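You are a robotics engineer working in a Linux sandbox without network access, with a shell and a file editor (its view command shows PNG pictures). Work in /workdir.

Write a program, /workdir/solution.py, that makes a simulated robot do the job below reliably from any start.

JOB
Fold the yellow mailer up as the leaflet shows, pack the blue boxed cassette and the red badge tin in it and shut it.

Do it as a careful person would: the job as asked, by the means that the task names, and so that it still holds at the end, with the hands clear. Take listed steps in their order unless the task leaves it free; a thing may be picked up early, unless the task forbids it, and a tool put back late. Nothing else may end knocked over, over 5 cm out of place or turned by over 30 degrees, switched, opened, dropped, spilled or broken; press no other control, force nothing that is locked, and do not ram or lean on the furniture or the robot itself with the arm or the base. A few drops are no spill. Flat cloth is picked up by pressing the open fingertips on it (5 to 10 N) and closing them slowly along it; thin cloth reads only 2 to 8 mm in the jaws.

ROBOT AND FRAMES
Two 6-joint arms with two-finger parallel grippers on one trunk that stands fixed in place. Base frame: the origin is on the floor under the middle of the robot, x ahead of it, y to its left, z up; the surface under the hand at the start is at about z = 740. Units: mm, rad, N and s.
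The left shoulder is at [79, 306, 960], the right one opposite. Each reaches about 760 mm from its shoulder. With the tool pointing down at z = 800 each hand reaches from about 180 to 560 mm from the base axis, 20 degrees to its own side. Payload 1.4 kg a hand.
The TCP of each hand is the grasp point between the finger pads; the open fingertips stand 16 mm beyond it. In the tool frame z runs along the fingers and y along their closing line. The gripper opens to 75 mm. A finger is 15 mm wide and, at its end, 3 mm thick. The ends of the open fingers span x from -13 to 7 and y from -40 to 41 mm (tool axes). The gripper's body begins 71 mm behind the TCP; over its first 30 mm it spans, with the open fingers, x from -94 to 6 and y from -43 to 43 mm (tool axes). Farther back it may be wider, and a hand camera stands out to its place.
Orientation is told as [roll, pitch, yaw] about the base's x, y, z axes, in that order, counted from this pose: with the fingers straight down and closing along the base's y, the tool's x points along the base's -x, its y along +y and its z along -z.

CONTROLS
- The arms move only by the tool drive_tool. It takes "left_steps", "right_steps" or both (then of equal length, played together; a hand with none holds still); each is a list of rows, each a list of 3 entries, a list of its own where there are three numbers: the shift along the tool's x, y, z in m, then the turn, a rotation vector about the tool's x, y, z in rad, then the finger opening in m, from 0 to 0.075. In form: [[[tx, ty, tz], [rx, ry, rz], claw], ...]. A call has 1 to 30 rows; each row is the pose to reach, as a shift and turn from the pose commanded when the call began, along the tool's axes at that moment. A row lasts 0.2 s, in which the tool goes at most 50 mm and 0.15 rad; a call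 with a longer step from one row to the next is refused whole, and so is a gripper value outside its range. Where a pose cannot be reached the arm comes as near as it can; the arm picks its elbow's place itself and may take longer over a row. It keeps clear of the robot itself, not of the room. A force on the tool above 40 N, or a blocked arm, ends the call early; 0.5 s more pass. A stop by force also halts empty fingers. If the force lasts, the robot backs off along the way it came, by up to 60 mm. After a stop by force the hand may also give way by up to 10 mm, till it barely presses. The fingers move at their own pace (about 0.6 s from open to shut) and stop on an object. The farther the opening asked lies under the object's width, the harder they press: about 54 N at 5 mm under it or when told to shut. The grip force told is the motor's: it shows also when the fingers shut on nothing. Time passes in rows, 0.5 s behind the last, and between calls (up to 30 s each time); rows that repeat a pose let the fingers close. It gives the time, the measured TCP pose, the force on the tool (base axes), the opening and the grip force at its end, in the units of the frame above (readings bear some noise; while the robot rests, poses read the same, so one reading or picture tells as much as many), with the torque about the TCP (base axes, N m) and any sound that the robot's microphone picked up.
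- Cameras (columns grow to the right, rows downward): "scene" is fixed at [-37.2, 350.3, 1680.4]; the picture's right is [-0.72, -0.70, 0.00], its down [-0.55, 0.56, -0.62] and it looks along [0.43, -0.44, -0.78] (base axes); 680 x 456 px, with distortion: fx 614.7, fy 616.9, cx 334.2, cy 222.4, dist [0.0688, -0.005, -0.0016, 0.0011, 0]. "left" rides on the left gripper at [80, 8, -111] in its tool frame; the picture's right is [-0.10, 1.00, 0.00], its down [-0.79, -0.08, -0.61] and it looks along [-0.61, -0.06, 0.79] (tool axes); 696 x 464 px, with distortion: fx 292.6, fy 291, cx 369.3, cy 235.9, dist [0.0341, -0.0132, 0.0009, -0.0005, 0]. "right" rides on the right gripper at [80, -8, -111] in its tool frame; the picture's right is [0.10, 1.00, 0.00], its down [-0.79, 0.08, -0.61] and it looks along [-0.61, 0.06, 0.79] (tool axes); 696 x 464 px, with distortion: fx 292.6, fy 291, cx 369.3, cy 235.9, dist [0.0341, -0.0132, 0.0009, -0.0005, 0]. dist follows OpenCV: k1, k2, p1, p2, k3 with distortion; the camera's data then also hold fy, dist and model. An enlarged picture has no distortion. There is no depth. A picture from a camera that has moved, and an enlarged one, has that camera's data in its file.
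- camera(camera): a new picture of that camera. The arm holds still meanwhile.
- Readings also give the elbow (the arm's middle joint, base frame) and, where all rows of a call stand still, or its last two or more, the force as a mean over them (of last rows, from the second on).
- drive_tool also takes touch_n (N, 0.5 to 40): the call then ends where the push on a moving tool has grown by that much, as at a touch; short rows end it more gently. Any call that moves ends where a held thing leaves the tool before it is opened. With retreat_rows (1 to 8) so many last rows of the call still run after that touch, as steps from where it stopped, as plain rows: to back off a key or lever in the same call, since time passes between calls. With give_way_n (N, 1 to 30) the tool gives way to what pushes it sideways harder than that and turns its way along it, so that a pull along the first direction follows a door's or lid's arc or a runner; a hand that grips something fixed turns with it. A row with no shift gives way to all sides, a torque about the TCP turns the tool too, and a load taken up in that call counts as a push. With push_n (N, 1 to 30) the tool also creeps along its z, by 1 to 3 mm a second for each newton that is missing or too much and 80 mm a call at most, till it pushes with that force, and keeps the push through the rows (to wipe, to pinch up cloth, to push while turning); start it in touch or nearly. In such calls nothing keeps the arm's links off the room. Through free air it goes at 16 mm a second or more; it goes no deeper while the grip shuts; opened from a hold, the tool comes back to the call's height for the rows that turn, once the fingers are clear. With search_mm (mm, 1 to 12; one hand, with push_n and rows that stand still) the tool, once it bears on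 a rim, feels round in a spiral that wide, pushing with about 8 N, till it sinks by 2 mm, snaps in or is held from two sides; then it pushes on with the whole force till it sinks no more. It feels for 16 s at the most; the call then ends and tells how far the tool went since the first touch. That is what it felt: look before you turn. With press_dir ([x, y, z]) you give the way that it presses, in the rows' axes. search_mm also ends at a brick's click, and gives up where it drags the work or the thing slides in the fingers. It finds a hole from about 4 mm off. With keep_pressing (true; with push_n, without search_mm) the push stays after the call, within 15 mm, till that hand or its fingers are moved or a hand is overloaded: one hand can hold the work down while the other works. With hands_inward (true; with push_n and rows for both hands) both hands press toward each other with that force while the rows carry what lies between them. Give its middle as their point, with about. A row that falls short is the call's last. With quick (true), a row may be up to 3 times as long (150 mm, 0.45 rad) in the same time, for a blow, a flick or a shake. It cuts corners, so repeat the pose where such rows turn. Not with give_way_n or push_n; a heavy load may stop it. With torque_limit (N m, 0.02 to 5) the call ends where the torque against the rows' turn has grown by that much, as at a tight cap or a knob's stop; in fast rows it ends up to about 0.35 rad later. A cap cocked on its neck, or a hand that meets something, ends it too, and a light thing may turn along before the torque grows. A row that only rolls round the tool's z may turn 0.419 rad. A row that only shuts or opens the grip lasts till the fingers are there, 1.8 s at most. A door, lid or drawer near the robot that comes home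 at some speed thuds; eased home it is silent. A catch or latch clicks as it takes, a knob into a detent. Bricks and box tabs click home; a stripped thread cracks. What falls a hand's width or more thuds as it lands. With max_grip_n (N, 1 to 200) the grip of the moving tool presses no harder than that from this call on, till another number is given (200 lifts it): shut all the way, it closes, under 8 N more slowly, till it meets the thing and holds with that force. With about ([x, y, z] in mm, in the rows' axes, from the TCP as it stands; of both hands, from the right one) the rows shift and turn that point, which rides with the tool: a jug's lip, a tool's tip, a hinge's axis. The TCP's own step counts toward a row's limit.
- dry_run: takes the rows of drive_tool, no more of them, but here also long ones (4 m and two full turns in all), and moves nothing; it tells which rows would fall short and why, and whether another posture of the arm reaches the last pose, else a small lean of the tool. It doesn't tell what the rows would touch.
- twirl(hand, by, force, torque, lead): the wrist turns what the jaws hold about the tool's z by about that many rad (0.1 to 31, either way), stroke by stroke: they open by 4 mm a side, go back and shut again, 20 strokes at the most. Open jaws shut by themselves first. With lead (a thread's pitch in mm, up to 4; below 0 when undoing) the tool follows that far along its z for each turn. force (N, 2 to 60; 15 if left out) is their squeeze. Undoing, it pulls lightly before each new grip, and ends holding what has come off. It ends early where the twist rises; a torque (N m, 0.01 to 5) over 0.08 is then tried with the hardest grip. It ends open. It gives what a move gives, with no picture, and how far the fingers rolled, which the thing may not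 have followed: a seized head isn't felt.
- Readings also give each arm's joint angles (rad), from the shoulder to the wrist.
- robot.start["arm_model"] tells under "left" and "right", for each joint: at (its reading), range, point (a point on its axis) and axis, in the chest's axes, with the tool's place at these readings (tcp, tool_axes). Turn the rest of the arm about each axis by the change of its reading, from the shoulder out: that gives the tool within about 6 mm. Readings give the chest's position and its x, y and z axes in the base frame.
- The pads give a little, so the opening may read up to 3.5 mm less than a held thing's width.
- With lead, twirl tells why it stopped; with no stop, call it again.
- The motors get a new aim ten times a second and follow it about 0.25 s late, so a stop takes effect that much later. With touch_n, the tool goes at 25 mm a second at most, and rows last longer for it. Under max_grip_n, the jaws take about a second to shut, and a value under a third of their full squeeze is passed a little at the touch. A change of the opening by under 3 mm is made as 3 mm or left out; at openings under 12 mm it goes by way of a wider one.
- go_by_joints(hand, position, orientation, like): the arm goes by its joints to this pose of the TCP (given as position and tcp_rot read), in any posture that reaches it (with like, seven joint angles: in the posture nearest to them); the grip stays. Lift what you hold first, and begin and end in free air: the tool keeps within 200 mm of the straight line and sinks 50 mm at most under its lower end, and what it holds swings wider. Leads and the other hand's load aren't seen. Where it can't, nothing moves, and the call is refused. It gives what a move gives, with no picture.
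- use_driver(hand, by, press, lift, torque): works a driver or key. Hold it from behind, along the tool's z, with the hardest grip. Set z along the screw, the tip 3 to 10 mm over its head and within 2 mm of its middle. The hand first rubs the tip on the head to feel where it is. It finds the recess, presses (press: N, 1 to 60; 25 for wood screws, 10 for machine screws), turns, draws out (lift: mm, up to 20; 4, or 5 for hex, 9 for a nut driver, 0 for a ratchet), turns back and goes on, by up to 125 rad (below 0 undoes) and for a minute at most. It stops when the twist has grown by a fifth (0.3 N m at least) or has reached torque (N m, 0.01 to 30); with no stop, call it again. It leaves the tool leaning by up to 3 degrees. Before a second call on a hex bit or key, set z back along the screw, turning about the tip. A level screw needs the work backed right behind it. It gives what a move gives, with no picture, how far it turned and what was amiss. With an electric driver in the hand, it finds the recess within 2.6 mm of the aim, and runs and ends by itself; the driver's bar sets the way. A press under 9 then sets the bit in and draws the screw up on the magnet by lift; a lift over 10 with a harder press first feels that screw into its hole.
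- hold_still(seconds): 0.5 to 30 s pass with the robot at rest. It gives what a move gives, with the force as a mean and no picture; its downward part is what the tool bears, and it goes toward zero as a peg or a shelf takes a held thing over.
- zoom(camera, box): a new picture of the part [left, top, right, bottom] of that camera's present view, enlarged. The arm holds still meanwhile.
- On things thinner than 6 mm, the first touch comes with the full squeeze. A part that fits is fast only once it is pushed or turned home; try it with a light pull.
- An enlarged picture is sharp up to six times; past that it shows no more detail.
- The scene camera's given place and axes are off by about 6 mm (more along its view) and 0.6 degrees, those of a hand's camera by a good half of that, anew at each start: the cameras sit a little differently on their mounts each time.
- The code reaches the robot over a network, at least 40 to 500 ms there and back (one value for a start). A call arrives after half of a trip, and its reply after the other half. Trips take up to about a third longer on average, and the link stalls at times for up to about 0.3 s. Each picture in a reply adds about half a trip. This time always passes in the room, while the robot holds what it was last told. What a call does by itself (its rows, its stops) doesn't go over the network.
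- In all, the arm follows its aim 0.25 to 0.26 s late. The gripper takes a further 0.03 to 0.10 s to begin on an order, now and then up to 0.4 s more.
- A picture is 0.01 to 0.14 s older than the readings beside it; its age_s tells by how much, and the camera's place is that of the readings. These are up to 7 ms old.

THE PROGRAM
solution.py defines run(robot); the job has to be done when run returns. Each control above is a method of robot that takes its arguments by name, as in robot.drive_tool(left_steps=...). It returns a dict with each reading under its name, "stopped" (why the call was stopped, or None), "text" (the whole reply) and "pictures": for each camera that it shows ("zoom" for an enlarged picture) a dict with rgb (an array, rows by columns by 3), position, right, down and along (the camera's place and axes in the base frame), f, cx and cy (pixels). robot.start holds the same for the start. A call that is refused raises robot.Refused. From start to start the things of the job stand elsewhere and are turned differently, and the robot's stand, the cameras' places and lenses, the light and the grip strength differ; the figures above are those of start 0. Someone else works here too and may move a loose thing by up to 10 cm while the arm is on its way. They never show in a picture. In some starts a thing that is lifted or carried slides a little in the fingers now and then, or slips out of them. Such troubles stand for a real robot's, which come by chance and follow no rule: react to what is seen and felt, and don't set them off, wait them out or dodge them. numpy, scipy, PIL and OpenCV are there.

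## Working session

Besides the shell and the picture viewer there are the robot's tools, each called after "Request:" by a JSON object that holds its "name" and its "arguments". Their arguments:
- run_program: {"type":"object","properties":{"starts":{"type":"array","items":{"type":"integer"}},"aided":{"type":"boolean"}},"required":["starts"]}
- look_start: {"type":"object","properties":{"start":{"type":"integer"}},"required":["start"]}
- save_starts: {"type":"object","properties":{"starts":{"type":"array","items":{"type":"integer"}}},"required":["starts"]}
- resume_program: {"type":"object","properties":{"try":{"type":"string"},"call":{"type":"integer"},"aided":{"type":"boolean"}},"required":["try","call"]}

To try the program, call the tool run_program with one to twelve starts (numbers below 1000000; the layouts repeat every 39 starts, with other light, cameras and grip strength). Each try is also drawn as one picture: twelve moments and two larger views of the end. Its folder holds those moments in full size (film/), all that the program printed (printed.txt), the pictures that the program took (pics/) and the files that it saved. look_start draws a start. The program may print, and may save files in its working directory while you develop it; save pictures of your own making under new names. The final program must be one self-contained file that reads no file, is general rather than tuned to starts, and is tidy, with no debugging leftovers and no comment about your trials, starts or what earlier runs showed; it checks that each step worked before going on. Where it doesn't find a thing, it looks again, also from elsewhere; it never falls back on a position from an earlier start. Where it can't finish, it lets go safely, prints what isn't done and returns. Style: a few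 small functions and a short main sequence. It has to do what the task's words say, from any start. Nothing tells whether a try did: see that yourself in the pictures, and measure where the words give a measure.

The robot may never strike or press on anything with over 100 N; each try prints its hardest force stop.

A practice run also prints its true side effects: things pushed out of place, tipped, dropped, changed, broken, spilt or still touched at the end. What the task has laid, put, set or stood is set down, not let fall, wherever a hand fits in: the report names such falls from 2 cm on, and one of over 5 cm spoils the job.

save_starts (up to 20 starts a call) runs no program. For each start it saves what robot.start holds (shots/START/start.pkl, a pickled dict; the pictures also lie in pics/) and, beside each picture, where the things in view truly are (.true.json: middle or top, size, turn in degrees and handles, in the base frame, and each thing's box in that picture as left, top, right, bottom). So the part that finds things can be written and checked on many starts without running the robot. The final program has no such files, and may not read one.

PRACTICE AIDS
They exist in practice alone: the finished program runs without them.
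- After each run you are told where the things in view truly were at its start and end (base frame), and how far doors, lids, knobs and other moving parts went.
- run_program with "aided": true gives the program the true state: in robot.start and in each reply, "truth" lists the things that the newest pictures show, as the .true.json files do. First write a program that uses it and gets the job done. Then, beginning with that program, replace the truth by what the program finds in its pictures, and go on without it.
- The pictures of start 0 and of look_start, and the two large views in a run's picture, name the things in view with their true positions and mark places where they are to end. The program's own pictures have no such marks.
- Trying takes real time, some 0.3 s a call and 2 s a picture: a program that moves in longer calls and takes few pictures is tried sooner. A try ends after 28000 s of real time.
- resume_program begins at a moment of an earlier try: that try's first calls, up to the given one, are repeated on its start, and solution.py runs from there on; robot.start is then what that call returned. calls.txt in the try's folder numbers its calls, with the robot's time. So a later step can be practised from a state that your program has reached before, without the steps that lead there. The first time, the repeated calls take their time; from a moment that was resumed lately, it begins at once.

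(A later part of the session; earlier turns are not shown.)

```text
truly, at the end (base frame, mm): yellow mailer middle [389.0, 6.0, 741.0], turned -90.0 degrees; yellow mailer right wall top middle [389.0, -74.0, 803.0], turned to 89.0 degrees (shut 90.0, open 0.0); yellow mailer left wall top middle [388.0, 86.0, 802.0], turned to 92.4 degrees (shut 90.0, open 0.0); cassette stand middle [398.0, 200.0, 750.0], turned -88.0 degrees; yellow mailer right outer wall middle [389.0, -78.0, 772.0], turned to 89.5 degrees (shut 90.0, open 0.0); yellow mailer left outer wall middle [388.0, 89.0, 772.0], turned to 89.6 degrees (shut 90.0, open 0.0); yellow mailer right inner wall middle [389.0, -71.0, 773.0], turned to 90.3 degrees (shut 90.0, open 0.0); yellow mailer right lid wing middle [390.0, -64.0, 778.0], turned to 96.2 degrees (shut 90.0, open 0.0); yellow mailer left inner wall middle [388.0, 82.0, 772.0], turned to 86.9 degrees (shut 90.0, open 0.0); yellow mailer left lid wing middle [389.0, 75.0, 778.0], turned to 96.2 degrees (shut 90.0, open 0.0); yellow mailer lid middle [389.0, 6.0, 800.0], turned to 91.3 degrees (shut 90.0, open 0.0); yellow mailer front wall middle [334.0, 5.0, 772.0], turned to 89.2 degrees (shut 90.0, open 0.0); yellow mailer tuck flap middle [337.0, 5.0, 771.0], turned to 88.3 degrees (shut 90.0, open 0.0); yellow mailer back wall middle [442.0, 6.0, 772.0], turned to 91.2 degrees (shut 90.0, open 0.0)
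truly, parts that move: yellow mailer right inner wall turns from 90 (shut) to 0 (open) degrees: 0 at the start, 0 to 104.3 on the way, 90.3 at the end; yellow mailer left outer wall turns from 90 (shut) to 0 (open) degrees: -0 at the start, -0.1 to 90.7 on the way, 89.6 at the end; yellow mailer left wall top turns from 90 (shut) to 0 (open) degrees: 0 at the start, -0.1 to 98.7 on the way, 92.4 at the end; yellow mailer left front ear turns from 90 (shut) to 0 (open) degrees: -0 at the start, -25.3 to 153.9 on the way, 89.5 at the end; yellow mailer right wall top turns from 90 (shut) to 0 (open) degrees: 0 at the start, -0.5 to 98.4 on the way, 89 at the end; yellow mailer left inner wall turns from 90 (shut) to 0 (open) degrees: 0 at the start, 0 to 104.8 on the way, 86.9 at the end; yellow mailer right outer wall turns from 90 (shut) to 0 (open) degrees: -0 at the start, -0.1 to 90.7 on the way, 89.5 at the end; yellow mailer right front ear turns from 90 (shut) to 0 (open) degrees: -0 at the start, -25.3 to 163.5 on the way, 89.6 at the end

start 26: the program ran to its end; ended at 1232 s after 674 calls; force stops 1, the hardest at 40 N; side effects: none; picture: runs/073_start26/film.png
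truly, at the start (base frame, mm): yellow mailer middle [375.0, 167.0, 741.0], turned -133.0 degrees; blue boxed cassette middle [446.0, 437.0, 783.0], turned -93.0 degrees; yellow mailer inside top [378.0, 164.0, 743.0], turned -133.0 degrees; red badge tin middle [392.0, -231.0, 749.0], turned 179.0 degrees; cassette stand middle [446.0, 437.0, 750.0], turned -93.0 degrees; order slip middle [520.0, 880.0, 880.0], its own corners [[415.0, 954.0, 880.0], [415.0, 806.0, 880.0], [625.0, 806.0, 880.0], [625.0, 954.0, 880.0]], 99% lying open; yellow mailer left front ear middle [385.0, 300.0, 741.0], turned to -0.0 degrees (shut 90.0, open 0.0); yellow mailer front wall middle [313.0, 224.0, 741.0], turned to 0.0 degrees (shut 90.0, open 0.0)
truly, at the end (base frame, mm): yellow mailer right wall top middle [371.0, -80.0, 803.0], turned to 90.2 degrees (shut 90.0, open 0.0); yellow mailer left wall top middle [374.0, 80.0, 803.0], turned to 86.2 degrees (shut 90.0, open 0.0); yellow mailer right outer wall middle [371.0, -84.0, 772.0], turned to 89.5 degrees (shut 90.0, open 0.0); yellow mailer left outer wall middle [374.0, 83.0, 772.0], turned to 89.6 degrees (shut 90.0, open 0.0); yellow mailer right inner wall middle [371.0, -77.0, 773.0], turned to 89.2 degrees (shut 90.0, open 0.0); yellow mailer right lid wing middle [372.0, -70.0, 778.0], turned to 96.2 degrees (shut 90.0, open 0.0); yellow mailer left inner wall middle [374.0, 76.0, 773.0], turned to 93.1 degrees (shut 90.0, open 0.0); yellow mailer left lid wing middle [374.0, 70.0, 778.0], turned to 95.4 degrees (shut 90.0, open 0.0); yellow mailer lid middle [373.0, 0.0, 800.0], turned to 91.3 degrees (shut 90.0, open 0.0); yellow mailer front wall middle [318.0, 1.0, 772.0], turned to 89.2 degrees (shut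 90.0, open 0.0); yellow mailer tuck flap middle [321.0, 1.0, 771.0], turned to 88.3 degrees (shut 90.0, open 0.0); yellow mailer back wall middle [426.0, -1.0, 772.0], turned to 91.2 degrees (shut 90.0, open 0.0); cassette stand middle [448.0, 437.0, 750.0], turned -92.0 degrees
truly, parts that move: yellow mailer left front ear turns from 90 (shut) to 0 (open) degrees: -0 at the start, -26.3 to 157.1 on the way, 89.5 at the end; yellow mailer front wall turns from 90 (shut) to 0 (open) degrees: 0 at the start, 0 to 145.8 on the way, 89.2 at the end; yellow mailer right back ear turns from 90 (shut) to 0 (open) degrees: 0 at the start, -49.5 to 152.2 on the way, 89.5 at the end; yellow mailer right outer wall turns from 90 (shut) to 0 (open) degrees: -0 at the start, -0.1 to 90.7 on the way, 89.5 at the end; yellow mailer right wall top turns from 90 (shut) to 0 (open) degrees: 0 at the start, -0.6 to 98.5 on the way, 90.2 at the end; yellow mailer right lid wing turns from 90 (shut) to 0 (open) degrees: 0 at the start, -0.1 to 162.1 on the way, 96.2 at the end; yellow mailer right inner wall turns from 90 (shut) to 0 (open) degrees: 0 at the start, 0 to 100.7 on the way, 89.2 at the end; yellow mailer back wall turns from 90 (shut) to 0 (open) degrees: -0 at the start, -0 to 152.1 on the way, 91.2 at the end

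start 27: the program ran to its end; ended at 1113 s after 569 calls; force stops 0; side effects: none; picture: runs/073_start27/film.png
truly, at the start (base frame, mm): yellow mailer middle [435.0, -22.0, 741.0], turned -82.0 degrees; blue boxed cassette middle [502.0, 267.0, 783.0], turned -92.0 degrees; yellow mailer inside top [439.0, -22.0, 743.0], turned -82.0 degrees; red badge tin middle [429.0, -361.0, 749.0], turned 176.0 degrees; yellow mailer left front ear middle [338.0, 68.0, 741.0], turned to -0.0 degrees (shut 90.0, open 0.0); yellow mailer left outer wall middle [418.0, 90.0, 741.0], turned to -0.0 degrees (shut 90.0, open 0.0); yellow mailer left wall top middle [414.0, 124.0, 741.0], turned to 0.0 degrees (shut 90.0, open 0.0); yellow mailer left inner wall middle [409.0, 157.0, 741.0], turned to 0.0 degrees (shut 90.0, open 0.0); yellow mailer right front ear middle [368.0, -137.0, 741.0], turned to -0.0 degrees (shut 90.0, open 0.0); yellow mailer front wall middle [352.0, -35.0, 741.0], turned to 0.0 degrees (shut 90.0, open 0.0); yellow mailer left back ear middle [502.0, 92.0, 741.0], turned to 0.0 degrees (shut 90.0, open 0.0); yellow mailer right outer wall middle [452.0, -135.0, 741.0], turned to -0.0 degrees (shut 90.0, open 0.0); yellow mailer right wall top middle [457.0, -169.0, 741.0], turned to 0.0 degrees (shut 90.0, open 0.0); yellow mailer right inner wall middle [461.0, -202.0, 741.0], turned to 0.0 degrees (shut 90.0, open 0.0); yellow mailer back wall middle [519.0, -10.0, 741.0], turned to -0.0 degrees (shut 90.0, open 0.0); cassette stand middle [502.0, 267.0, 750.0], turned -92.0 degrees
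truly, at the end (base frame, mm): yellow mailer right wall top middle [376.0, -85.0, 803.0], turned to 89.3 degrees (shut 90.0, open 0.0); yellow mailer left wall top middle [382.0, 75.0, 803.0], turned to 87.6 degrees (shut 90.0, open 0.0); yellow mailer right outer wall middle [376.0, -88.0, 772.0], turned to 89.5 degrees (shut 90.0, open 0.0); yellow mailer left outer wall middle [382.0, 79.0, 772.0], turned to 89.6 degrees (shut 90.0, open 0.0); yellow mailer right inner wall middle [376.0, -81.0, 773.0], turned to 90.1 degrees (shut 90.0, open 0.0); yellow mailer left inner wall middle [382.0, 72.0, 773.0], turned to 91.9 degrees (shut 90.0, open 0.0); yellow mailer right lid wing middle [378.0, -74.0, 778.0], turned to 97.8 degrees (shut 90.0, open 0.0); yellow mailer left lid wing middle [383.0, 64.0, 778.0], turned to 96.7 degrees (shut 90.0, open 0.0); yellow mailer lid middle [380.0, -5.0, 800.0], turned to 91.4 degrees (shut 90.0, open 0.0); yellow mailer front wall middle [325.0, -3.0, 772.0], turned to 89.3 degrees (shut 90.0, open 0.0); yellow mailer tuck flap middle [328.0, -3.0, 771.0], turned to 88.2 degrees (shut 90.0, open 0.0); cassette stand middle [505.0, 267.0, 750.0], turned -92.0 degrees; yellow mailer back wall middle [433.0, -7.0, 772.0], turned to 91.2 degrees (shut 90.0, open 0.0)
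truly, parts that move: yellow mailer left front ear turns from 90 (shut) to 0 (open) degrees: -0 at the start, -25.6 to 158.9 on the way, 89.5 at the end; yellow mailer left outer wall turns from 90 (shut) to 0 (open) degrees: -0 at the start, -0.2 to 90.7 on the way, 89.6 at the end; yellow mailer left wall top turns from 90 (shut) to 0 (open) degrees: 0 at the start, -1.8 to 98.6 on the way, 87.6 at the end; yellow mailer left inner wall turns from 90 (shut) to 0 (open) degrees: 0 at the start, 0 to 108.7 on the way, 91.9 at the end; yellow mailer right front ear turns from 90 (shut) to 0 (open) degrees: -0 at the start, -25.6 to 160.4 on the way, 89.5 at the end; yellow mailer front wall turns from 90 (shut) to 0 (open) degrees: 0 at the start, 0 to 145.6 on the way, 89.3 at the end; yellow mailer left back ear turns from 90 (shut) to 0 (open) degrees: 0 at the start, -60.9 to 153.1 on the way, 89.5 at the end; yellow mailer right outer wall turns from 90 (shut) to 0 (open) degrees: -0 at the start, -0.1 to 90.7 on the way, 89.5 at the end

start 28: the program ran to its end; ended at 1374 s after 713 calls; force stops 0; side effects: none; picture: runs/073_start28/film.png
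truly, at the start (base frame, mm): yellow mailer middle [349.0, -12.0, 741.0], turned -26.0 degrees; blue boxed cassette middle [334.0, 305.0, 783.0], turned -89.0 degrees; yellow mailer inside top [351.0, -8.0, 743.0], turned -26.0 degrees; red badge tin middle [337.0, -291.0, 749.0], turned 164.0 degrees; yellow mailer left back ear middle [293.0, 109.0, 741.0], turned to 0.0 degrees (shut 90.0, open 0.0); yellow mailer right front ear middle [405.0, -132.0, 741.0], turned to -0.0 degrees (shut 90.0, open 0.0); yellow mailer left lid wing middle [339.0, 181.0, 741.0], turned to 0.0 degrees (shut 90.0, open 0.0); yellow mailer front wall middle [312.0, -87.0, 741.0], turned to 0.0 degrees (shut 90.0, open 0.0); yellow mailer back wall middle [387.0, 64.0, 741.0], turned to -0.0 degrees (shut 90.0, open 0.0); yellow mailer left outer wall middle [247.0, 39.0, 741.0], turned to -0.0 degrees (shut 90.0, open 0.0); yellow mailer lid middle [424.0, 138.0, 741.0], turned to -0.0 degrees (shut 90.0, open 0.0); yellow mailer left wall top middle [217.0, 54.0, 741.0], turned to -0.0 degrees (shut 90.0, open 0.0); yellow mailer right outer wall middle [451.0, -62.0, 741.0], turned to -0.0 degrees (shut 90.0, open 0.0); yellow mailer left inner wall middle [187.0, 69.0, 741.0], turned to 0.0 degrees (shut 90.0, open 0.0); yellow mailer right wall top middle [482.0, -77.0, 741.0], turned to 0.0 degrees (shut 90.0, open 0.0); yellow mailer right inner wall middle [511.0, -92.0, 741.0], turned to 0.0 degrees (shut 90.0, open 0.0)
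truly, at the end (base frame, mm): yellow mailer right wall top middle [363.0, -87.0, 803.0], turned to 86.3 degrees (shut 90.0, open 0.0); yellow mailer left wall top middle [379.0, 73.0, 803.0], turned to 86.1 degrees (shut 90.0, open 0.0); yellow mailer right outer wall middle [363.0, -90.0, 772.0], turned to 89.6 degrees (shut 90.0, open 0.0); yellow mailer left outer wall middle [379.0, 76.0, 772.0], turned to 89.6 degrees (shut 90.0, open 0.0); yellow mailer right inner wall middle [364.0, -83.0, 773.0], turned to 93.0 degrees (shut 90.0, open 0.0); yellow mailer left inner wall middle [379.0, 69.0, 773.0], turned to 94.0 degrees (shut 90.0, open 0.0); yellow mailer right lid wing middle [366.0, -76.0, 778.0], turned to 97.5 degrees (shut 90.0, open 0.0); yellow mailer left lid wing middle [379.0, 61.0, 778.0], turned to 98.0 degrees (shut 90.0, open 0.0); cassette stand middle [340.0, 305.0, 750.0], turned -88.0 degrees; yellow mailer lid middle [372.0, -7.0, 800.0], turned to 91.4 degrees (shut 90.0, open 0.0); yellow mailer front wall middle [317.0, -2.0, 772.0], turned to 89.3 degrees (shut 90.0, open 0.0); yellow mailer tuck flap middle [320.0, -2.0, 771.0], turned to 88.2 degrees (shut 90.0, open 0.0); yellow mailer back wall middle [424.0, -12.0, 772.0], turned to 91.1 degrees (shut 90.0, open 0.0); mailer leaflet middle [760.0, 45.0, 873.0], turned -92.0 degrees
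truly, parts that move: yellow mailer left back ear turns from 90 (shut) to 0 (open) degrees: 0 at the start, -54.2 to 156 on the way, 89.5 at the end; yellow mailer right front ear turns from 90 (shut) to 0 (open) degrees: -0 at the start, -23.2 to 162.3 on the way, 89.6 at the end; yellow mailer left lid wing turns from 90 (shut) to 0 (open) degrees: 0 at the start, -1.4 to 164.2 on the way, 98 at the end; yellow mailer front wall turns from 90 (shut) to 0 (open) degrees: 0 at the start, 0 to 144.7 on the way, 89.3 at the end; yellow mailer back wall turns from 90 (shut) to 0 (open) degrees: -0 at the start, -0.1 to 153.4 on the way, 91.1 at the end; yellow mailer left outer wall turns from 90 (shut) to 0 (open) degrees: -0 at the start, -0.1 to 90.7 on the way, 89.6 at the end; yellow mailer lid turns from 90 (shut) to 0 (open) degrees: -0 at the start, -49.5 to 91.4 on the way, 91.4 at the end; yellow mailer left wall top turns from 90 (shut) to 0 (open) degrees: -0 at the start, -0.6 to 98.6 on the way, 86.1 at the end

start 29: the program ran to its end; ended at 105 s after 56 calls; force stops 0; side effects: none; picture: runs/073_start29/film.png
truly, at the start (base frame, mm): yellow mailer middle [422.0, 157.0, 741.0], turned -115.0 degrees; blue boxed cassette middle [425.0, 418.0, 783.0], turned -92.0 degrees; yellow mailer inside top [426.0, 156.0, 743.0], turned -115.0 degrees; red badge tin middle [388.0, -240.0, 749.0], turned 165.0 degrees; yellow mailer right inner wall middle [345.0, -6.0, 741.0], turned to 0.0 degrees (shut 90.0, open 0.0); yellow mailer right wall top middle [359.0, 24.0, 741.0], turned to 0.0 degrees (shut 90.0, open 0.0); yellow mailer right front ear middle [303.0, 99.0, 741.0], turned to -0.0 degrees (shut 90.0, open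 0.0); yellow mailer right outer wall middle [374.0, 54.0, 741.0], turned to -0.0 degrees (shut 90.0, open 0.0); yellow mailer right back ear middle [453.0, 28.0, 741.0], turned to 0.0 degrees (shut 90.0, open 0.0); yellow mailer front wall middle [346.0, 193.0, 741.0], turned to 0.0 degrees (shut 90.0, open 0.0); yellow mailer back wall middle [499.0, 121.0, 741.0], turned to -0.0 degrees (shut 90.0, open 0.0); yellow mailer right lid wing middle [534.0, 0.0, 741.0], turned to 0.0 degrees (shut 90.0, open 0.0); cassette stand middle [425.0, 418.0, 750.0], turned -92.0 degrees; yellow mailer lid middle [574.0, 86.0, 741.0], turned to -0.0 degrees (shut 90.0, open 0.0); yellow mailer left front ear middle [391.0, 287.0, 741.0], turned to -0.0 degrees (shut 90.0, open 0.0); yellow mailer left outer wall middle [471.0, 260.0, 741.0], turned to -0.0 degrees (shut 90.0, open 0.0)
truly, at the end (base frame, mm): yellow mailer middle [422.0, 157.0, 741.0], turned -115.0 degrees; blue boxed cassette middle [425.0, 418.0, 783.0], turned -92.0 degrees; yellow mailer inside top [426.0, 156.0, 743.0], turned -115.0 degrees; red badge tin middle [388.0, -240.0, 749.0], turned 165.0 degrees; yellow mailer left inner wall middle [500.0, 321.0, 741.0], turned to 0.0 degrees (shut 90.0, open 0.0); yellow mailer right lid wing middle [534.0, 0.0, 741.0], turned to 0.0 degrees (shut 90.0, open 0.0); yellow mailer left wall top middle [485.0, 291.0, 741.0], turned to 0.0 degrees (shut 90.0, open 0.0); yellow mailer right back ear middle [453.0, 28.0, 741.0], turned to 0.0 degrees (shut 90.0, open 0.0); yellow mailer left outer wall middle [471.0, 260.0, 741.0], turned to -0.0 degrees (shut 90.0, open 0.0); cassette stand middle [425.0, 418.0, 750.0], turned -92.0 degrees; yellow mailer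 left back ear middle [542.0, 215.0, 741.0], turned to 0.0 degrees (shut 90.0, open 0.0); yellow mailer lid middle [574.0, 86.0, 741.0], turned to -0.0 degrees (shut 90.0, open 0.0); yellow mailer back wall middle [499.0, 121.0, 741.0], turned to -0.0 degrees (shut 90.0, open 0.0); yellow mailer right wall top middle [359.0, 24.0, 741.0], turned to 0.0 degrees (shut 90.0, open 0.0); yellow mailer tuck flap middle [645.0, 52.0, 741.0], turned to -0.0 degrees (shut 90.0, open 0.0); yellow mailer right outer wall middle [374.0, 54.0, 741.0], turned to -0.0 degrees (shut 90.0, open 0.0)
truly, parts that move: yellow mailer right inner wall turns from 90 (shut) to 0 (open) degrees: 0 at the start, 0 to 0 on the way, 0 at the end; yellow mailer right wall top turns from 90 (shut) to 0 (open) degrees: 0 at the start, 0 to 0 on the way, 0 at the end; yellow mailer right front ear turns from 90 (shut) to 0 (open) degrees: -0 at the start, -0 to -0 on the way, -0 at the end; yellow mailer right outer wall turns from 90 (shut) to 0 (open) degrees: -0 at the start, -0 to -0 on the way, -0 at the end; yellow mailer right back ear turns from 90 (shut) to 0 (open) degrees: 0 at the start, 0 to 0 on the way, 0 at the end; yellow mailer front wall turns from 90 (shut) to 0 (open) degrees: 0 at the start, 0 to 0 on the way, 0 at the end; yellow mailer back wall turns from 90 (shut) to 0 (open) degrees: -0 at the start, -0 to -0 on the way, -0 at the end; yellow mailer right lid wing turns from 90 (shut) to 0 (open) degrees: 0 at the start, 0 to 0 on the way, 0 at the end
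Stopped: the right hand cannot reach [407.  27. 882.]. Not done: finding the things, making room, lifting the side strips, lifting the ends, raising the back wall, raising the front wall, turning the mailer, turning in the left ears, turning in the right ears, rolling the right wall, rolling the left wall, moving the box, packing the cassette, packing the tin, moving the box to the middle, bending the left wing, bending the right wing, shutting the lid

start 30: the program ran to its end; ended at 1266 s after 636 calls; force stops 0; side effects: none; picture: runs/073_start30/film.png
truly, at the start (base frame, mm): yellow mailer middle [438.0, -67.0, 741.0], turned -87.0 degrees; blue boxed cassette middle [536.0, 225.0, 783.0], turned -93.0 degrees; yellow mailer inside top [442.0, -67.0, 743.0], turned -87.0 degrees; red badge tin middle [486.0, -379.0, 749.0], turned 174.0 degrees; yellow mailer right front ear middle [361.0, -175.0, 741.0], turned to -0.0 degrees (shut 90.0, open 0.0); yellow mailer right outer wall middle [444.0, -181.0, 741.0], turned to -0.0 degrees (shut 90.0, open 0.0); yellow mailer right wall top middle [446.0, -215.0, 741.0], turned to 0.0 degrees (shut 90.0, open 0.0); yellow mailer front wall middle [354.0, -72.0, 741.0], turned to 0.0 degrees (shut 90.0, open 0.0); yellow mailer right inner wall middle [448.0, -248.0, 741.0], turned to 0.0 degrees (shut 90.0, open 0.0); yellow mailer right back ear middle [526.0, -166.0, 741.0], turned to 0.0 degrees (shut 90.0, open 0.0); yellow mailer back wall middle [522.0, -62.0, 741.0], turned to -0.0 degrees (shut 90.0, open 0.0); yellow mailer left front ear middle [349.0, 32.0, 741.0], turned to -0.0 degrees (shut 90.0, open 0.0); yellow mailer left outer wall middle [431.0, 47.0, 741.0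], turned to -0.0 degrees (shut 90.0, open 0.0); yellow mailer right lid wing middle [611.0, -152.0, 741.0], turned to 0.0 degrees (shut 90.0, open 0.0); yellow mailer left wall top middle [429.0, 80.0, 741.0], turned to 0.0 degrees (shut 90.0, open 0.0); yellow mailer left back ear middle [515.0, 41.0, 741.0], turned to 0.0 degrees (shut 90.0, open 0.0)
truly, at the end (base frame, mm): yellow mailer left wall top middle [377.0, 85.0, 803.0], turned to 89.2 degrees (shut 90.0, open 0.0); yellow mailer right wall top middle [380.0, -76.0, 803.0], turned to 85.1 degrees (shut 90.0, open 0.0); yellow mailer left outer wall middle [377.0, 88.0, 772.0], turned to 89.5 degrees (shut 90.0, open 0.0); yellow mailer right outer wall middle [380.0, -79.0, 772.0], turned to 89.6 degrees (shut 90.0, open 0.0); yellow mailer left inner wall middle [377.0, 81.0, 773.0], turned to 90.1 degrees (shut 90.0, open 0.0); yellow mailer left lid wing middle [378.0, 74.0, 778.0], turned to 95.6 degrees (shut 90.0, open 0.0); yellow mailer right inner wall middle [380.0, -72.0, 773.0], turned to 94.2 degrees (shut 90.0, open 0.0); yellow mailer right lid wing middle [381.0, -64.0, 778.0], turned to 98.8 degrees (shut 90.0, open 0.0); yellow mailer lid middle [379.0, 4.0, 800.0], turned to 91.4 degrees (shut 90.0, open 0.0); yellow mailer front wall middle [324.0, 3.0, 772.0], turned to 89.3 degrees (shut 90.0, open 0.0); yellow mailer tuck flap middle [327.0, 3.0, 771.0], turned to 88.1 degrees (shut 90.0, open 0.0); yellow mailer back wall middle [432.0, 6.0, 772.0], turned to 91.1 degrees (shut 90.0, open 0.0); cassette stand middle [539.0, 225.0, 750.0], turned -93.0 degrees
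truly, parts that move: yellow mailer right front ear turns from 90 (shut) to 0 (open) degrees: -0 at the start, -27.9 to 159.5 on the way, 89.5 at the end; yellow mailer right outer wall turns from 90 (shut) to 0 (open) degrees: -0 at the start, -0.6 to 90.7 on the way, 89.6 at the end; yellow mailer right wall top turns from 90 (shut) to 0 (open) degrees: 0 at the start, -0.7 to 98.6 on the way, 85.1 at the end; yellow mailer front wall turns from 90 (shut) to 0 (open) degrees: 0 at the start, 0 to 146.7 on the way, 89.3 at the end; yellow mailer right inner wall turns from 90 (shut) to 0 (open) degrees: 0 at the start, 0 to 106.1 on the way, 94.2 at the end; yellow mailer right back ear turns from 90 (shut) to 0 (open) degrees: 0 at the start, -53.9 to 156.5 on the way, 89.5 at the end; yellow mailer back wall turns from 90 (shut) to 0 (open) degrees: -0 at the start, -0.1 to 153.4 on the way, 91.1 at the end; yellow mailer left front ear turns from 90 (shut) to 0 (open) degrees: -0 at the start, -27.9 to 155.3 on the way, 89.5 at the end

start 31: the program ran to its end; ended at 1337 s after 621 calls; force stops 0; side effects: none; picture: runs/073_start31/film.png
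truly, at the start (base frame, mm): yellow mailer middle [406.0, -71.0, 741.0], turned -112.0 degrees; blue boxed cassette middle [493.0, 260.0, 783.0], turned -89.0 degrees; yellow mailer inside top [410.0, -72.0, 743.0], turned -112.0 degrees; red badge tin middle [435.0, -313.0, 749.0], turned -161.0 degrees; yellow mailer right inner wall middle [339.0, -239.0, 741.0], turned to 0.0 degrees (shut 90.0, open 0.0); yellow mailer right wall top middle [351.0, -208.0, 741.0], turned to 0.0 degrees (shut 90.0, open 0.0); cassette stand middle [493.0, 260.0, 750.0], turned -89.0 degrees; yellow mailer right outer wall middle [364.0, -177.0, 741.0], turned to -0.0 degrees (shut 90.0, open 0.0); yellow mailer right front ear middle [290.0, -136.0, 741.0], turned to -0.0 degrees (shut 90.0, open 0.0); yellow mailer right back ear middle [445.0, -198.0, 741.0], turned to 0.0 degrees (shut 90.0, open 0.0); order slip middle [570.0, 730.0, 880.0], its own corners [[465.0, 804.0, 880.0], [465.0, 656.0, 880.0], [675.0, 656.0, 880.0], [675.0, 804.0, 880.0]], 99% lying open
truly, at the end (base frame, mm): yellow mailer right wall top middle [373.0, -82.0, 803.0], turned to 88.7 degrees (shut 90.0, open 0.0); yellow mailer left wall top middle [388.0, 78.0, 803.0], turned to 88.9 degrees (shut 90.0, open 0.0); yellow mailer right outer wall middle [373.0, -85.0, 772.0], turned to 89.5 degrees (shut 90.0, open 0.0); yellow mailer right inner wall middle [374.0, -78.0, 773.0], turned to 90.6 degrees (shut 90.0, open 0.0); yellow mailer right lid wing middle [376.0, -70.0, 778.0], turned to 97.9 degrees (shut 90.0, open 0.0); yellow mailer left outer wall middle [388.0, 82.0, 772.0], turned to 89.6 degrees (shut 90.0, open 0.0); yellow mailer left inner wall middle [387.0, 74.0, 773.0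], turned to 90.4 degrees (shut 90.0, open 0.0); yellow mailer left lid wing middle [388.0, 67.0, 778.0], turned to 98.1 degrees (shut 90.0, open 0.0); yellow mailer lid middle [381.0, -2.0, 800.0], turned to 91.4 degrees (shut 90.0, open 0.0); yellow mailer front wall middle [326.0, 3.0, 772.0], turned to 89.3 degrees (shut 90.0, open 0.0); yellow mailer tuck flap middle [329.0, 3.0, 771.0], turned to 88.1 degrees (shut 90.0, open 0.0); cassette stand middle [497.0, 260.0, 750.0], turned -90.0 degrees; yellow mailer back wall middle [434.0, -6.0, 772.0], turned to 91.1 degrees (shut 90.0, open 0.0)
truly, parts that move: yellow mailer right inner wall turns from 90 (shut) to 0 (open) degrees: 0 at the start, 0 to 108.2 on the way, 90.6 at the end; yellow mailer right wall top turns from 90 (shut) to 0 (open) degrees: 0 at the start, -1.4 to 99.1 on the way, 88.7 at the end; yellow mailer right outer wall turns from 90 (shut) to 0 (open) degrees: -0 at the start, -0.1 to 90.8 on the way, 89.5 at the end; yellow mailer right front ear turns from 90 (shut) to 0 (open) degrees: -0 at the start, -16.7 to 160.6 on the way, 89.6 at the end; yellow mailer right back ear turns from 90 (shut) to 0 (open) degrees: 0 at the start, -54.4 to 152.5 on the way, 89.5 at the end; yellow mailer left front ear turns from 90 (shut) to 0 (open) degrees: -0 at the start, -25.1 to 160.1 on the way, 89.6 at the end; yellow mailer left outer wall turns from 90 (shut) to 0 (open) degrees: -0 at the start, -0.1 to 90.7 on the way, 89.6 at the end; yellow mailer left wall top turns from 90 (shut) to 0 (open) degrees: 0 at the start, -0.2 to 98.6 on the way, 88.9 at the end
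```

```bash
cd /workdir && cat dev/f_main.py && grep -n "cannot reach" -r dev/ && tail -20 runs/073_start20/calls.txt | cut -c1-220
```

```text
# ---------------------------------------------------------------- the job

def find_mailer(rig):
    """Looks for the mailer with both hands, if need be from other places and all over the table."""
    rig.world.doubt(np.arange(3), (8, 8, 4))
    for out, height in ((180, 160), (260, 230), (130, 200)):
        stand_back(rig, *HANDS, out=out, height=height)
        views = [rig.view(hand) for hand in HANDS]
        if rig.world.locate(views):
            return
        rig.world.search(views + [rig.view('scene')], 200, 180)
        if rig.world.locate(views):
            return
    raise Failed('the mailer is not to be seen')


def look_round(rig):
    """Finds the things, and learns the arms' errors by looking at the blank from several poses."""
    world, views = rig.world, [rig.view(camera, rig.robot.start) for camera in ('scene', *HANDS)]
    world.x[0] = 400
    world.search(views, 200, 180)
    if not world.locate(views):
        find_mailer(rig)
    for name in PICKER:
        overlap, _, place = max((find_thing(world, view, name) for view in views), key=lambda match: match[0])
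        rig.places[name] = place if overlap > 0.3 else None
    for lean, yaw, out, height in ((0, 10, 130, 125), (25, 70, 140, 100), (-5, 0, 125, 90)):
        rig.swing(**{h: pose_at(shift(*world.box()[:3, 3]), h, (-20, out, height), lean=lean) @ turn(Z, SIDE[h] * yaw)
                     for h in HANDS})
        views = [rig.view(hand) for hand in HANDS]
        for view in views:
            world.fit_fingertips(view)
        if not world.locate(views):
            find_mailer(rig)
        trace('calibrated', world.x[19:31], world.x[31:43])


def make_room(rig):
    """Chooses where to work: on the table, within reach and clear of the cassette's stand."""
    stand, tin = (seek(rig, name)[1][:2, 3] for name in PICKER)
    rig.places['stand'] = rig.places['cassette']
    ahead = max(375, min(rig.world.x[0], tin[0]) - 25)
    middle, last = min(-110, stand[1] - 375), min(-55, stand[1] - 405)
    for name, (x, y, yaw) in {'strips': (ahead - 45, middle, -90), 'walls': (ahead, middle + 45, 180),
                              'sides': (min(ahead, 395), min(-55, last + 55), -90), 'left side': (min(ahead, 395), last, -90),
                              'packing': (385, min(0, stand[1] - 235), -90), 'lid': (385, 0, -90)}.items():
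        rig.places[name] = shift(x, y, TABLE + HALF_CARD) @ turn(Z, yaw)
    park_tin(rig, min(middle - 300, last - 280))
    find_mailer(rig)


def let_go(rig):
    """Sets down what is carried, opens the fingers and draws both hands back."""
    rig.command = dict(rig.joints)
    carried, rig.carrying = rig.carrying, None
    if carried and rig.gaps[PICKER[carried]] > 10:
        hand = PICKER[carried]
        rig.move(speed=5, touch_n=6, **{hand: shift(z=TABLE - rig.tip(hand)[2]) @ rig.aim(hand)})
    for hand in sorted(HANDS, key=lambda hand: hand == rig.holder):
        rig.move(rest=3, **{hand: (rig.aim(hand), min(rig.gaps[hand] + 22, 75) if rig.gaps[hand] > 1 else 0)})
        if rig.tip(hand)[2] < TABLE + 130:
            rig.move(speed=15, **{hand: between(raised(hand, rig.aim(hand), 100), rig.aim(hand) @ shift(z=-100), 0.5)})
        rig.rebase(hand)


STEPS = [
    ('finding the things', look_round),
    ('making room', make_room),
    ('lifting the side strips', lambda rig: lift_flaps(rig, rig.places['strips'], {('inner', 1): 0, ('inner', -1): 0})),
    ('lifting the ends', lambda rig: lift_flaps(rig, rig.places['walls'], {'front': -35, 'tuck': -10})),
    ('raising the back wall', lambda rig: raise_wall(rig, 'back', 'right')),
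    ('raising the front wall', lambda rig: raise_wall(rig, 'front', 'left')),
    ('turning the mailer', lambda rig: turn_box(rig, rig.places['sides'])),
    ('turning in the left ears', lambda rig: fold_ears(rig, 'left')),
    ('turning in the right ears', lambda rig: fold_ears(rig, 'right')),
    ('rolling the right wall', roll_right),
    ('rolling the left wall', roll_left),
    ('moving the box', lambda rig: carry_box(rig, rig.places['packing'])),
    ('packing the cassette', lambda rig: pack(rig, 'cassette', put_cassette, FLOOR, (18, -2), (28, 7))),
    ('packing the tin', lambda rig: pack(rig, 'tin', put_tin, FLOOR + 17, (8, 0), (22, 32))),
    ('moving the box to the middle', lambda rig: carry_box(rig, rig.places['lid'])),
    ('bending the left wing', lambda rig: fold_wing(rig, 'left')),
    ('bending the right wing', lambda rig: fold_wing(rig, 'right')),
    ('shutting the lid', shut_lid)]


def attempt(rig, step):
    """Does a step, a few times over if it fails. Gives what went wrong last, or None."""
    problem = None
    for _ in range(5):
        try:
            if problem:
                let_go(rig)
                find_mailer(rig)
            return step(rig)
        except (Failed, rig.robot.Refused) as error:
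            problem = str(error)
            trace('PROBLEM', problem, where())
    return problem


def run(robot):
    rig = Rig(robot)
    for k, (name, step) in enumerate(STEPS):
        trace('STEP', name)
        problem = attempt(rig, step)
        if problem:
            attempt(rig, let_go)
            print(f'Stopped: {problem}. Not done:', ', '.join(name for name, _ in STEPS[k:]))
            return
dev/c_rig.py:54:        raise Failed(f'the {hand} hand cannot reach {np.round(pose[:3, 3])}')
37 62.9 s camera
38 69.6 s drive_tool
39 69.7 s camera
40 69.9 s camera
41 71.0 s camera
42 76.0 s drive_tool
43 76.9 s go_by_joints
44 78.3 s drive_tool
45 79.1 s go_by_joints
46 81.9 s drive_tool
47 82.0 s camera
48 82.2 s camera
49 90.2 s drive_tool
50 90.3 s camera
51 90.5 s camera
52 91.6 s camera
53 96.5 s drive_tool
54 97.3 s go_by_joints
55 98.7 s drive_tool
56 99.5 s go_by_joints
```

```bash
cd /workdir && cat dev/c_rig.py
```

```text
# ---------------------------------------------------------------- moving and looking

HANDS = ('left', 'right')
SIDE = {'left': 1, 'right': -1}
OTHER = {'left': 'right', 'right': 'left'}


def pose_at(spot, hand, point, lean=0, pitch=0, yaw=0, finger=0):
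    """The tool pose with the fingertips at a point (ahead, to the hand's own side, up) from spot.

    The hand leans to its own side, pitches toward its camera and yaws inward. With finger, the point
    is not between the tips but so far toward the outer one.
    """
    s = SIDE[hand]
    return (spot @ shift(point[0], s * point[1], point[2]) @ turn(Z, -s * yaw) @ turn(X, -s * lean)
            @ turn(Y, -pitch) @ frame(TOOL_DOWN) @ shift(-1.5, -s * finger, -TIP))


class Rig:
    """The robot, driven in true poses."""

    def __init__(self, robot):
        self.robot, self.world, self.clicks = robot, World(robot.start), 0
        self.note(robot.start)
        self.command = dict(self.joints)
        self.opening = {h: 75.0 for h in HANDS}
        self.carrying, self.holder, self.places = None, None, {}

    def note(self, reply):
        self.reply = reply
        self.clicks += str(reply.get('heard')).count('click')
        self.gaps = {h: reply[h + '_finger_gap'] for h in HANDS}
        self.joints = {h: chain.solve(read_pose(reply, h), np.degrees(reply[h + '_joint angles'])[JOINTS])[0]
                       for h, chain in self.world.chains.items()}

    def pose(self, hand):
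        return self.world.tool(hand, self.joints[hand])

    def tip(self, hand):
        return carry(self.pose(hand), (1.5, 0, TIP))

    def aim(self, hand):
        return self.world.tool(hand, self.command[hand])

    def readings_for(self, hand, pose, near):
        """The joint readings at which the tool truly has this pose."""
        offsets = self.world.x[self.world.OFFSETS[hand]]
        for first in (near, self.command[hand]):
            q, miss = self.world.chains[hand].solve(pose, first + offsets)
            if miss < 1:
                return q - offsets
        raise Failed(f'the {hand} hand cannot reach {np.round(pose[:3, 3])}')

    def play(self, tracks, **options):
        """Plays rows of (joint readings, opening) for one hand or both. Tells why it stopped, if it did."""
        chains, outcome = self.world.chains, None
        while len(next(iter(tracks.values()))):
            leap = np.array([apart(chains[h].pose(self.command[h]), chains[h].pose(t[0][0])) for h, t in tracks.items()])
            count, steps = int((leap / (45, 8)).max()), {}
            tracks = {h: [(q, t[0][1]) for q in np.linspace(self.command[h], t[0][0], count + 2)[1:-1]] + t
                      for h, t in tracks.items()}
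            for hand, track in tracks.items():
                moves = [inv(chains[hand].pose(self.command[hand])) @ chains[hand].pose(q) for q, _ in track[:30]]
                steps[hand + '_steps'] = [[(t[:3, 3] / 1000).tolist(), np.radians(rotvec(t)).tolist(), gap / 1000]
                                          for t, (_, gap) in zip(moves, track)]
                self.command[hand], self.opening[hand] = track[:30][-1]
            self.note(self.robot.drive_tool(**steps, **options))
            stopped, done = self.reply['stopped'], 30
            short = [h for h in tracks if f'{h} hand out of reach' in self.reply['text']]
            self.command.update({h: self.joints[h] for h in (tracks if stopped else short)})
            if stopped and 'held thing' in stopped and not self.carrying:
                done = 1 + np.argmin(sum(abs(np.array([q for q, _ in t[:30]]) - self.joints[h]).sum(1) for h, t in tracks.items()))
            elif stopped and not {'touch_n', 'push_n'} & set(options):
                raise Failed(stopped)
            elif stopped:
                return stopped
            tracks, outcome = {h: t[done:] for h, t in tracks.items()}, 'out of reach' if short else outcome
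        return outcome

    def move(self, speed=25, rest=0, left=None, right=None, **options):
        """Straight moves through waypoints, each a pose or (pose, opening); speed is in mm a row."""
        routes = {h: r if isinstance(r, list) else [r] for h, r in zip(HANDS, (left, right)) if r is not None}
        now = {h: (self.aim(h), self.opening[h]) for h in routes}
        tracks = {h: [] for h in routes}
        for k in range(max(map(len, routes.values()))):
            goals = {h: r[min(k, len(r) - 1)] for h, r in routes.items()}
            goals = {h: g if isinstance(g, tuple) else (g, now[h][1]) for h, g in goals.items()}
            spans = np.array([apart(now[h][0], goals[h][0]) for h in routes])
            count = int(np.ceil(max(spans[:, 0].max() / speed, spans[:, 1].max() / min(7, 0.6 * speed), 0.01)))
            for h, track in tracks.items():
                (a, gap_a), (b, gap_b) = now[h], goals[h]
                for part in np.arange(1, count + 1) / count:
                    q = self.readings_for(h, between(a, b, part), track[-1][0] if track else self.command[h])
                    track.append((q, gap_a + (gap_b - gap_a) * part))
            now = goals
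        return self.play({h: t + t[-1:] * rest for h, t in tracks.items()}, **options)

    def swing(self, left=None, right=None):
        """Goes through free air, joint by joint, to a pose or (pose, opening)."""
        goals = {h: g if isinstance(g, tuple) else (g, self.opening[h])
                 for h, g in zip(HANDS, (left, right)) if g is not None}
        ends = {h: self.readings_for(h, g[0], self.world.chains[h].zero) for h, g in goals.items()}
        count = 2
        for h, end in ends.items():
            poses = [self.world.chains[h].pose(q) for q in np.linspace(self.command[h], end, 11)]
            count = max(count, int(np.ceil(10 * (np.array([apart(*p) for p in zip(poses, poses[1:])]) / (42, 7.5)).max())))
        self.play({h: [(q, goals[h][1]) for q in np.linspace(self.command[h], end, count + 1)[1:]]
                   for h, end in ends.items()}, **({} if self.carrying else {'max_grip_n': 200}))
        for h in ends:
            distance, angle = apart(self.pose(h), self.aim(h))
            if distance > 12 or angle > 5:
                self.command[h] = self.joints[h]

    def settle(self, hand, pose, within=2, gain=0.5):
        """Creeps on till the tool is at the pose. In free air it overshoots; against a load the gain may be 1."""
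        for _ in range(3):
            error = pose[:3, 3] - self.pose(hand)[:3, 3]
            if np.linalg.norm(error) < within:
                break
            self.move(rest=1, **{hand: shift(*np.clip(gain * error, -12, 12)) @ self.aim(hand)})

    def track(self, leads, **goals):
        """Takes hands to (pose, opening) against a load; each leads by as much as it has trailed so far."""
        self.move(speed=8, rest=1, **{h: (shift(*leads[h]) @ pose, opening) for h, (pose, opening) in goals.items()})
        for h, (pose, _) in goals.items():
            leads[h] = np.clip(leads[h] + 0.8 * (pose[:3, 3] - self.pose(h)[:3, 3]), -22, 22)

    def press(self, hand, force, route=None, rest=7, **options):
        """Presses straight down, on the spot or along a route."""
        self.holder = hand if options.get('keep_pressing') else self.holder
        stopped = self.move(rest=rest, push_n=force, press_dir=(-self.aim(hand)[2, :3]).tolist(),
                            **{hand: self.aim(hand) if route is None else route}, **options)
        if stopped and route is not None and options.get('keep_pressing'):
            self.press(hand, force, **options)

    def wait(self, seconds):
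        for part in np.diff([*range(0, seconds, 30), seconds]):
            self.note(self.robot.hold_still(seconds=int(part)))

    def rebase(self, hand):
        """Pressing shifts the commanded pose by an unknown amount; this sets it anew, in free air."""
        pose = self.world.chains[hand].pose(self.joints[hand])
        self.command[hand] = self.joints[hand]
        angles = Rotation.from_matrix(pose[:3, :3] @ TOOL_DOWN).as_euler('xyz')
        self.note(self.robot.go_by_joints(hand=hand, position=pose[:3, 3].tolist(), orientation=angles.tolist()))

    def spot(self):
        """The mailer's frame, turned by quarter turns so that its x points away from the robot."""
        return self.world.box() @ turn(Z, -90 * np.round(self.world.x[2] / 90))

    def view(self, camera, reply=None):
        reply = reply or self.robot.camera(camera=camera)
        self.clicks += str(reply.get('heard')).count('click')
        return self.world.masked(View(camera, reply['pictures'][camera], self.joints, self.gaps))

    def look(self, *cameras):
        return self.world.locate([self.view(c) for c in cameras])
```

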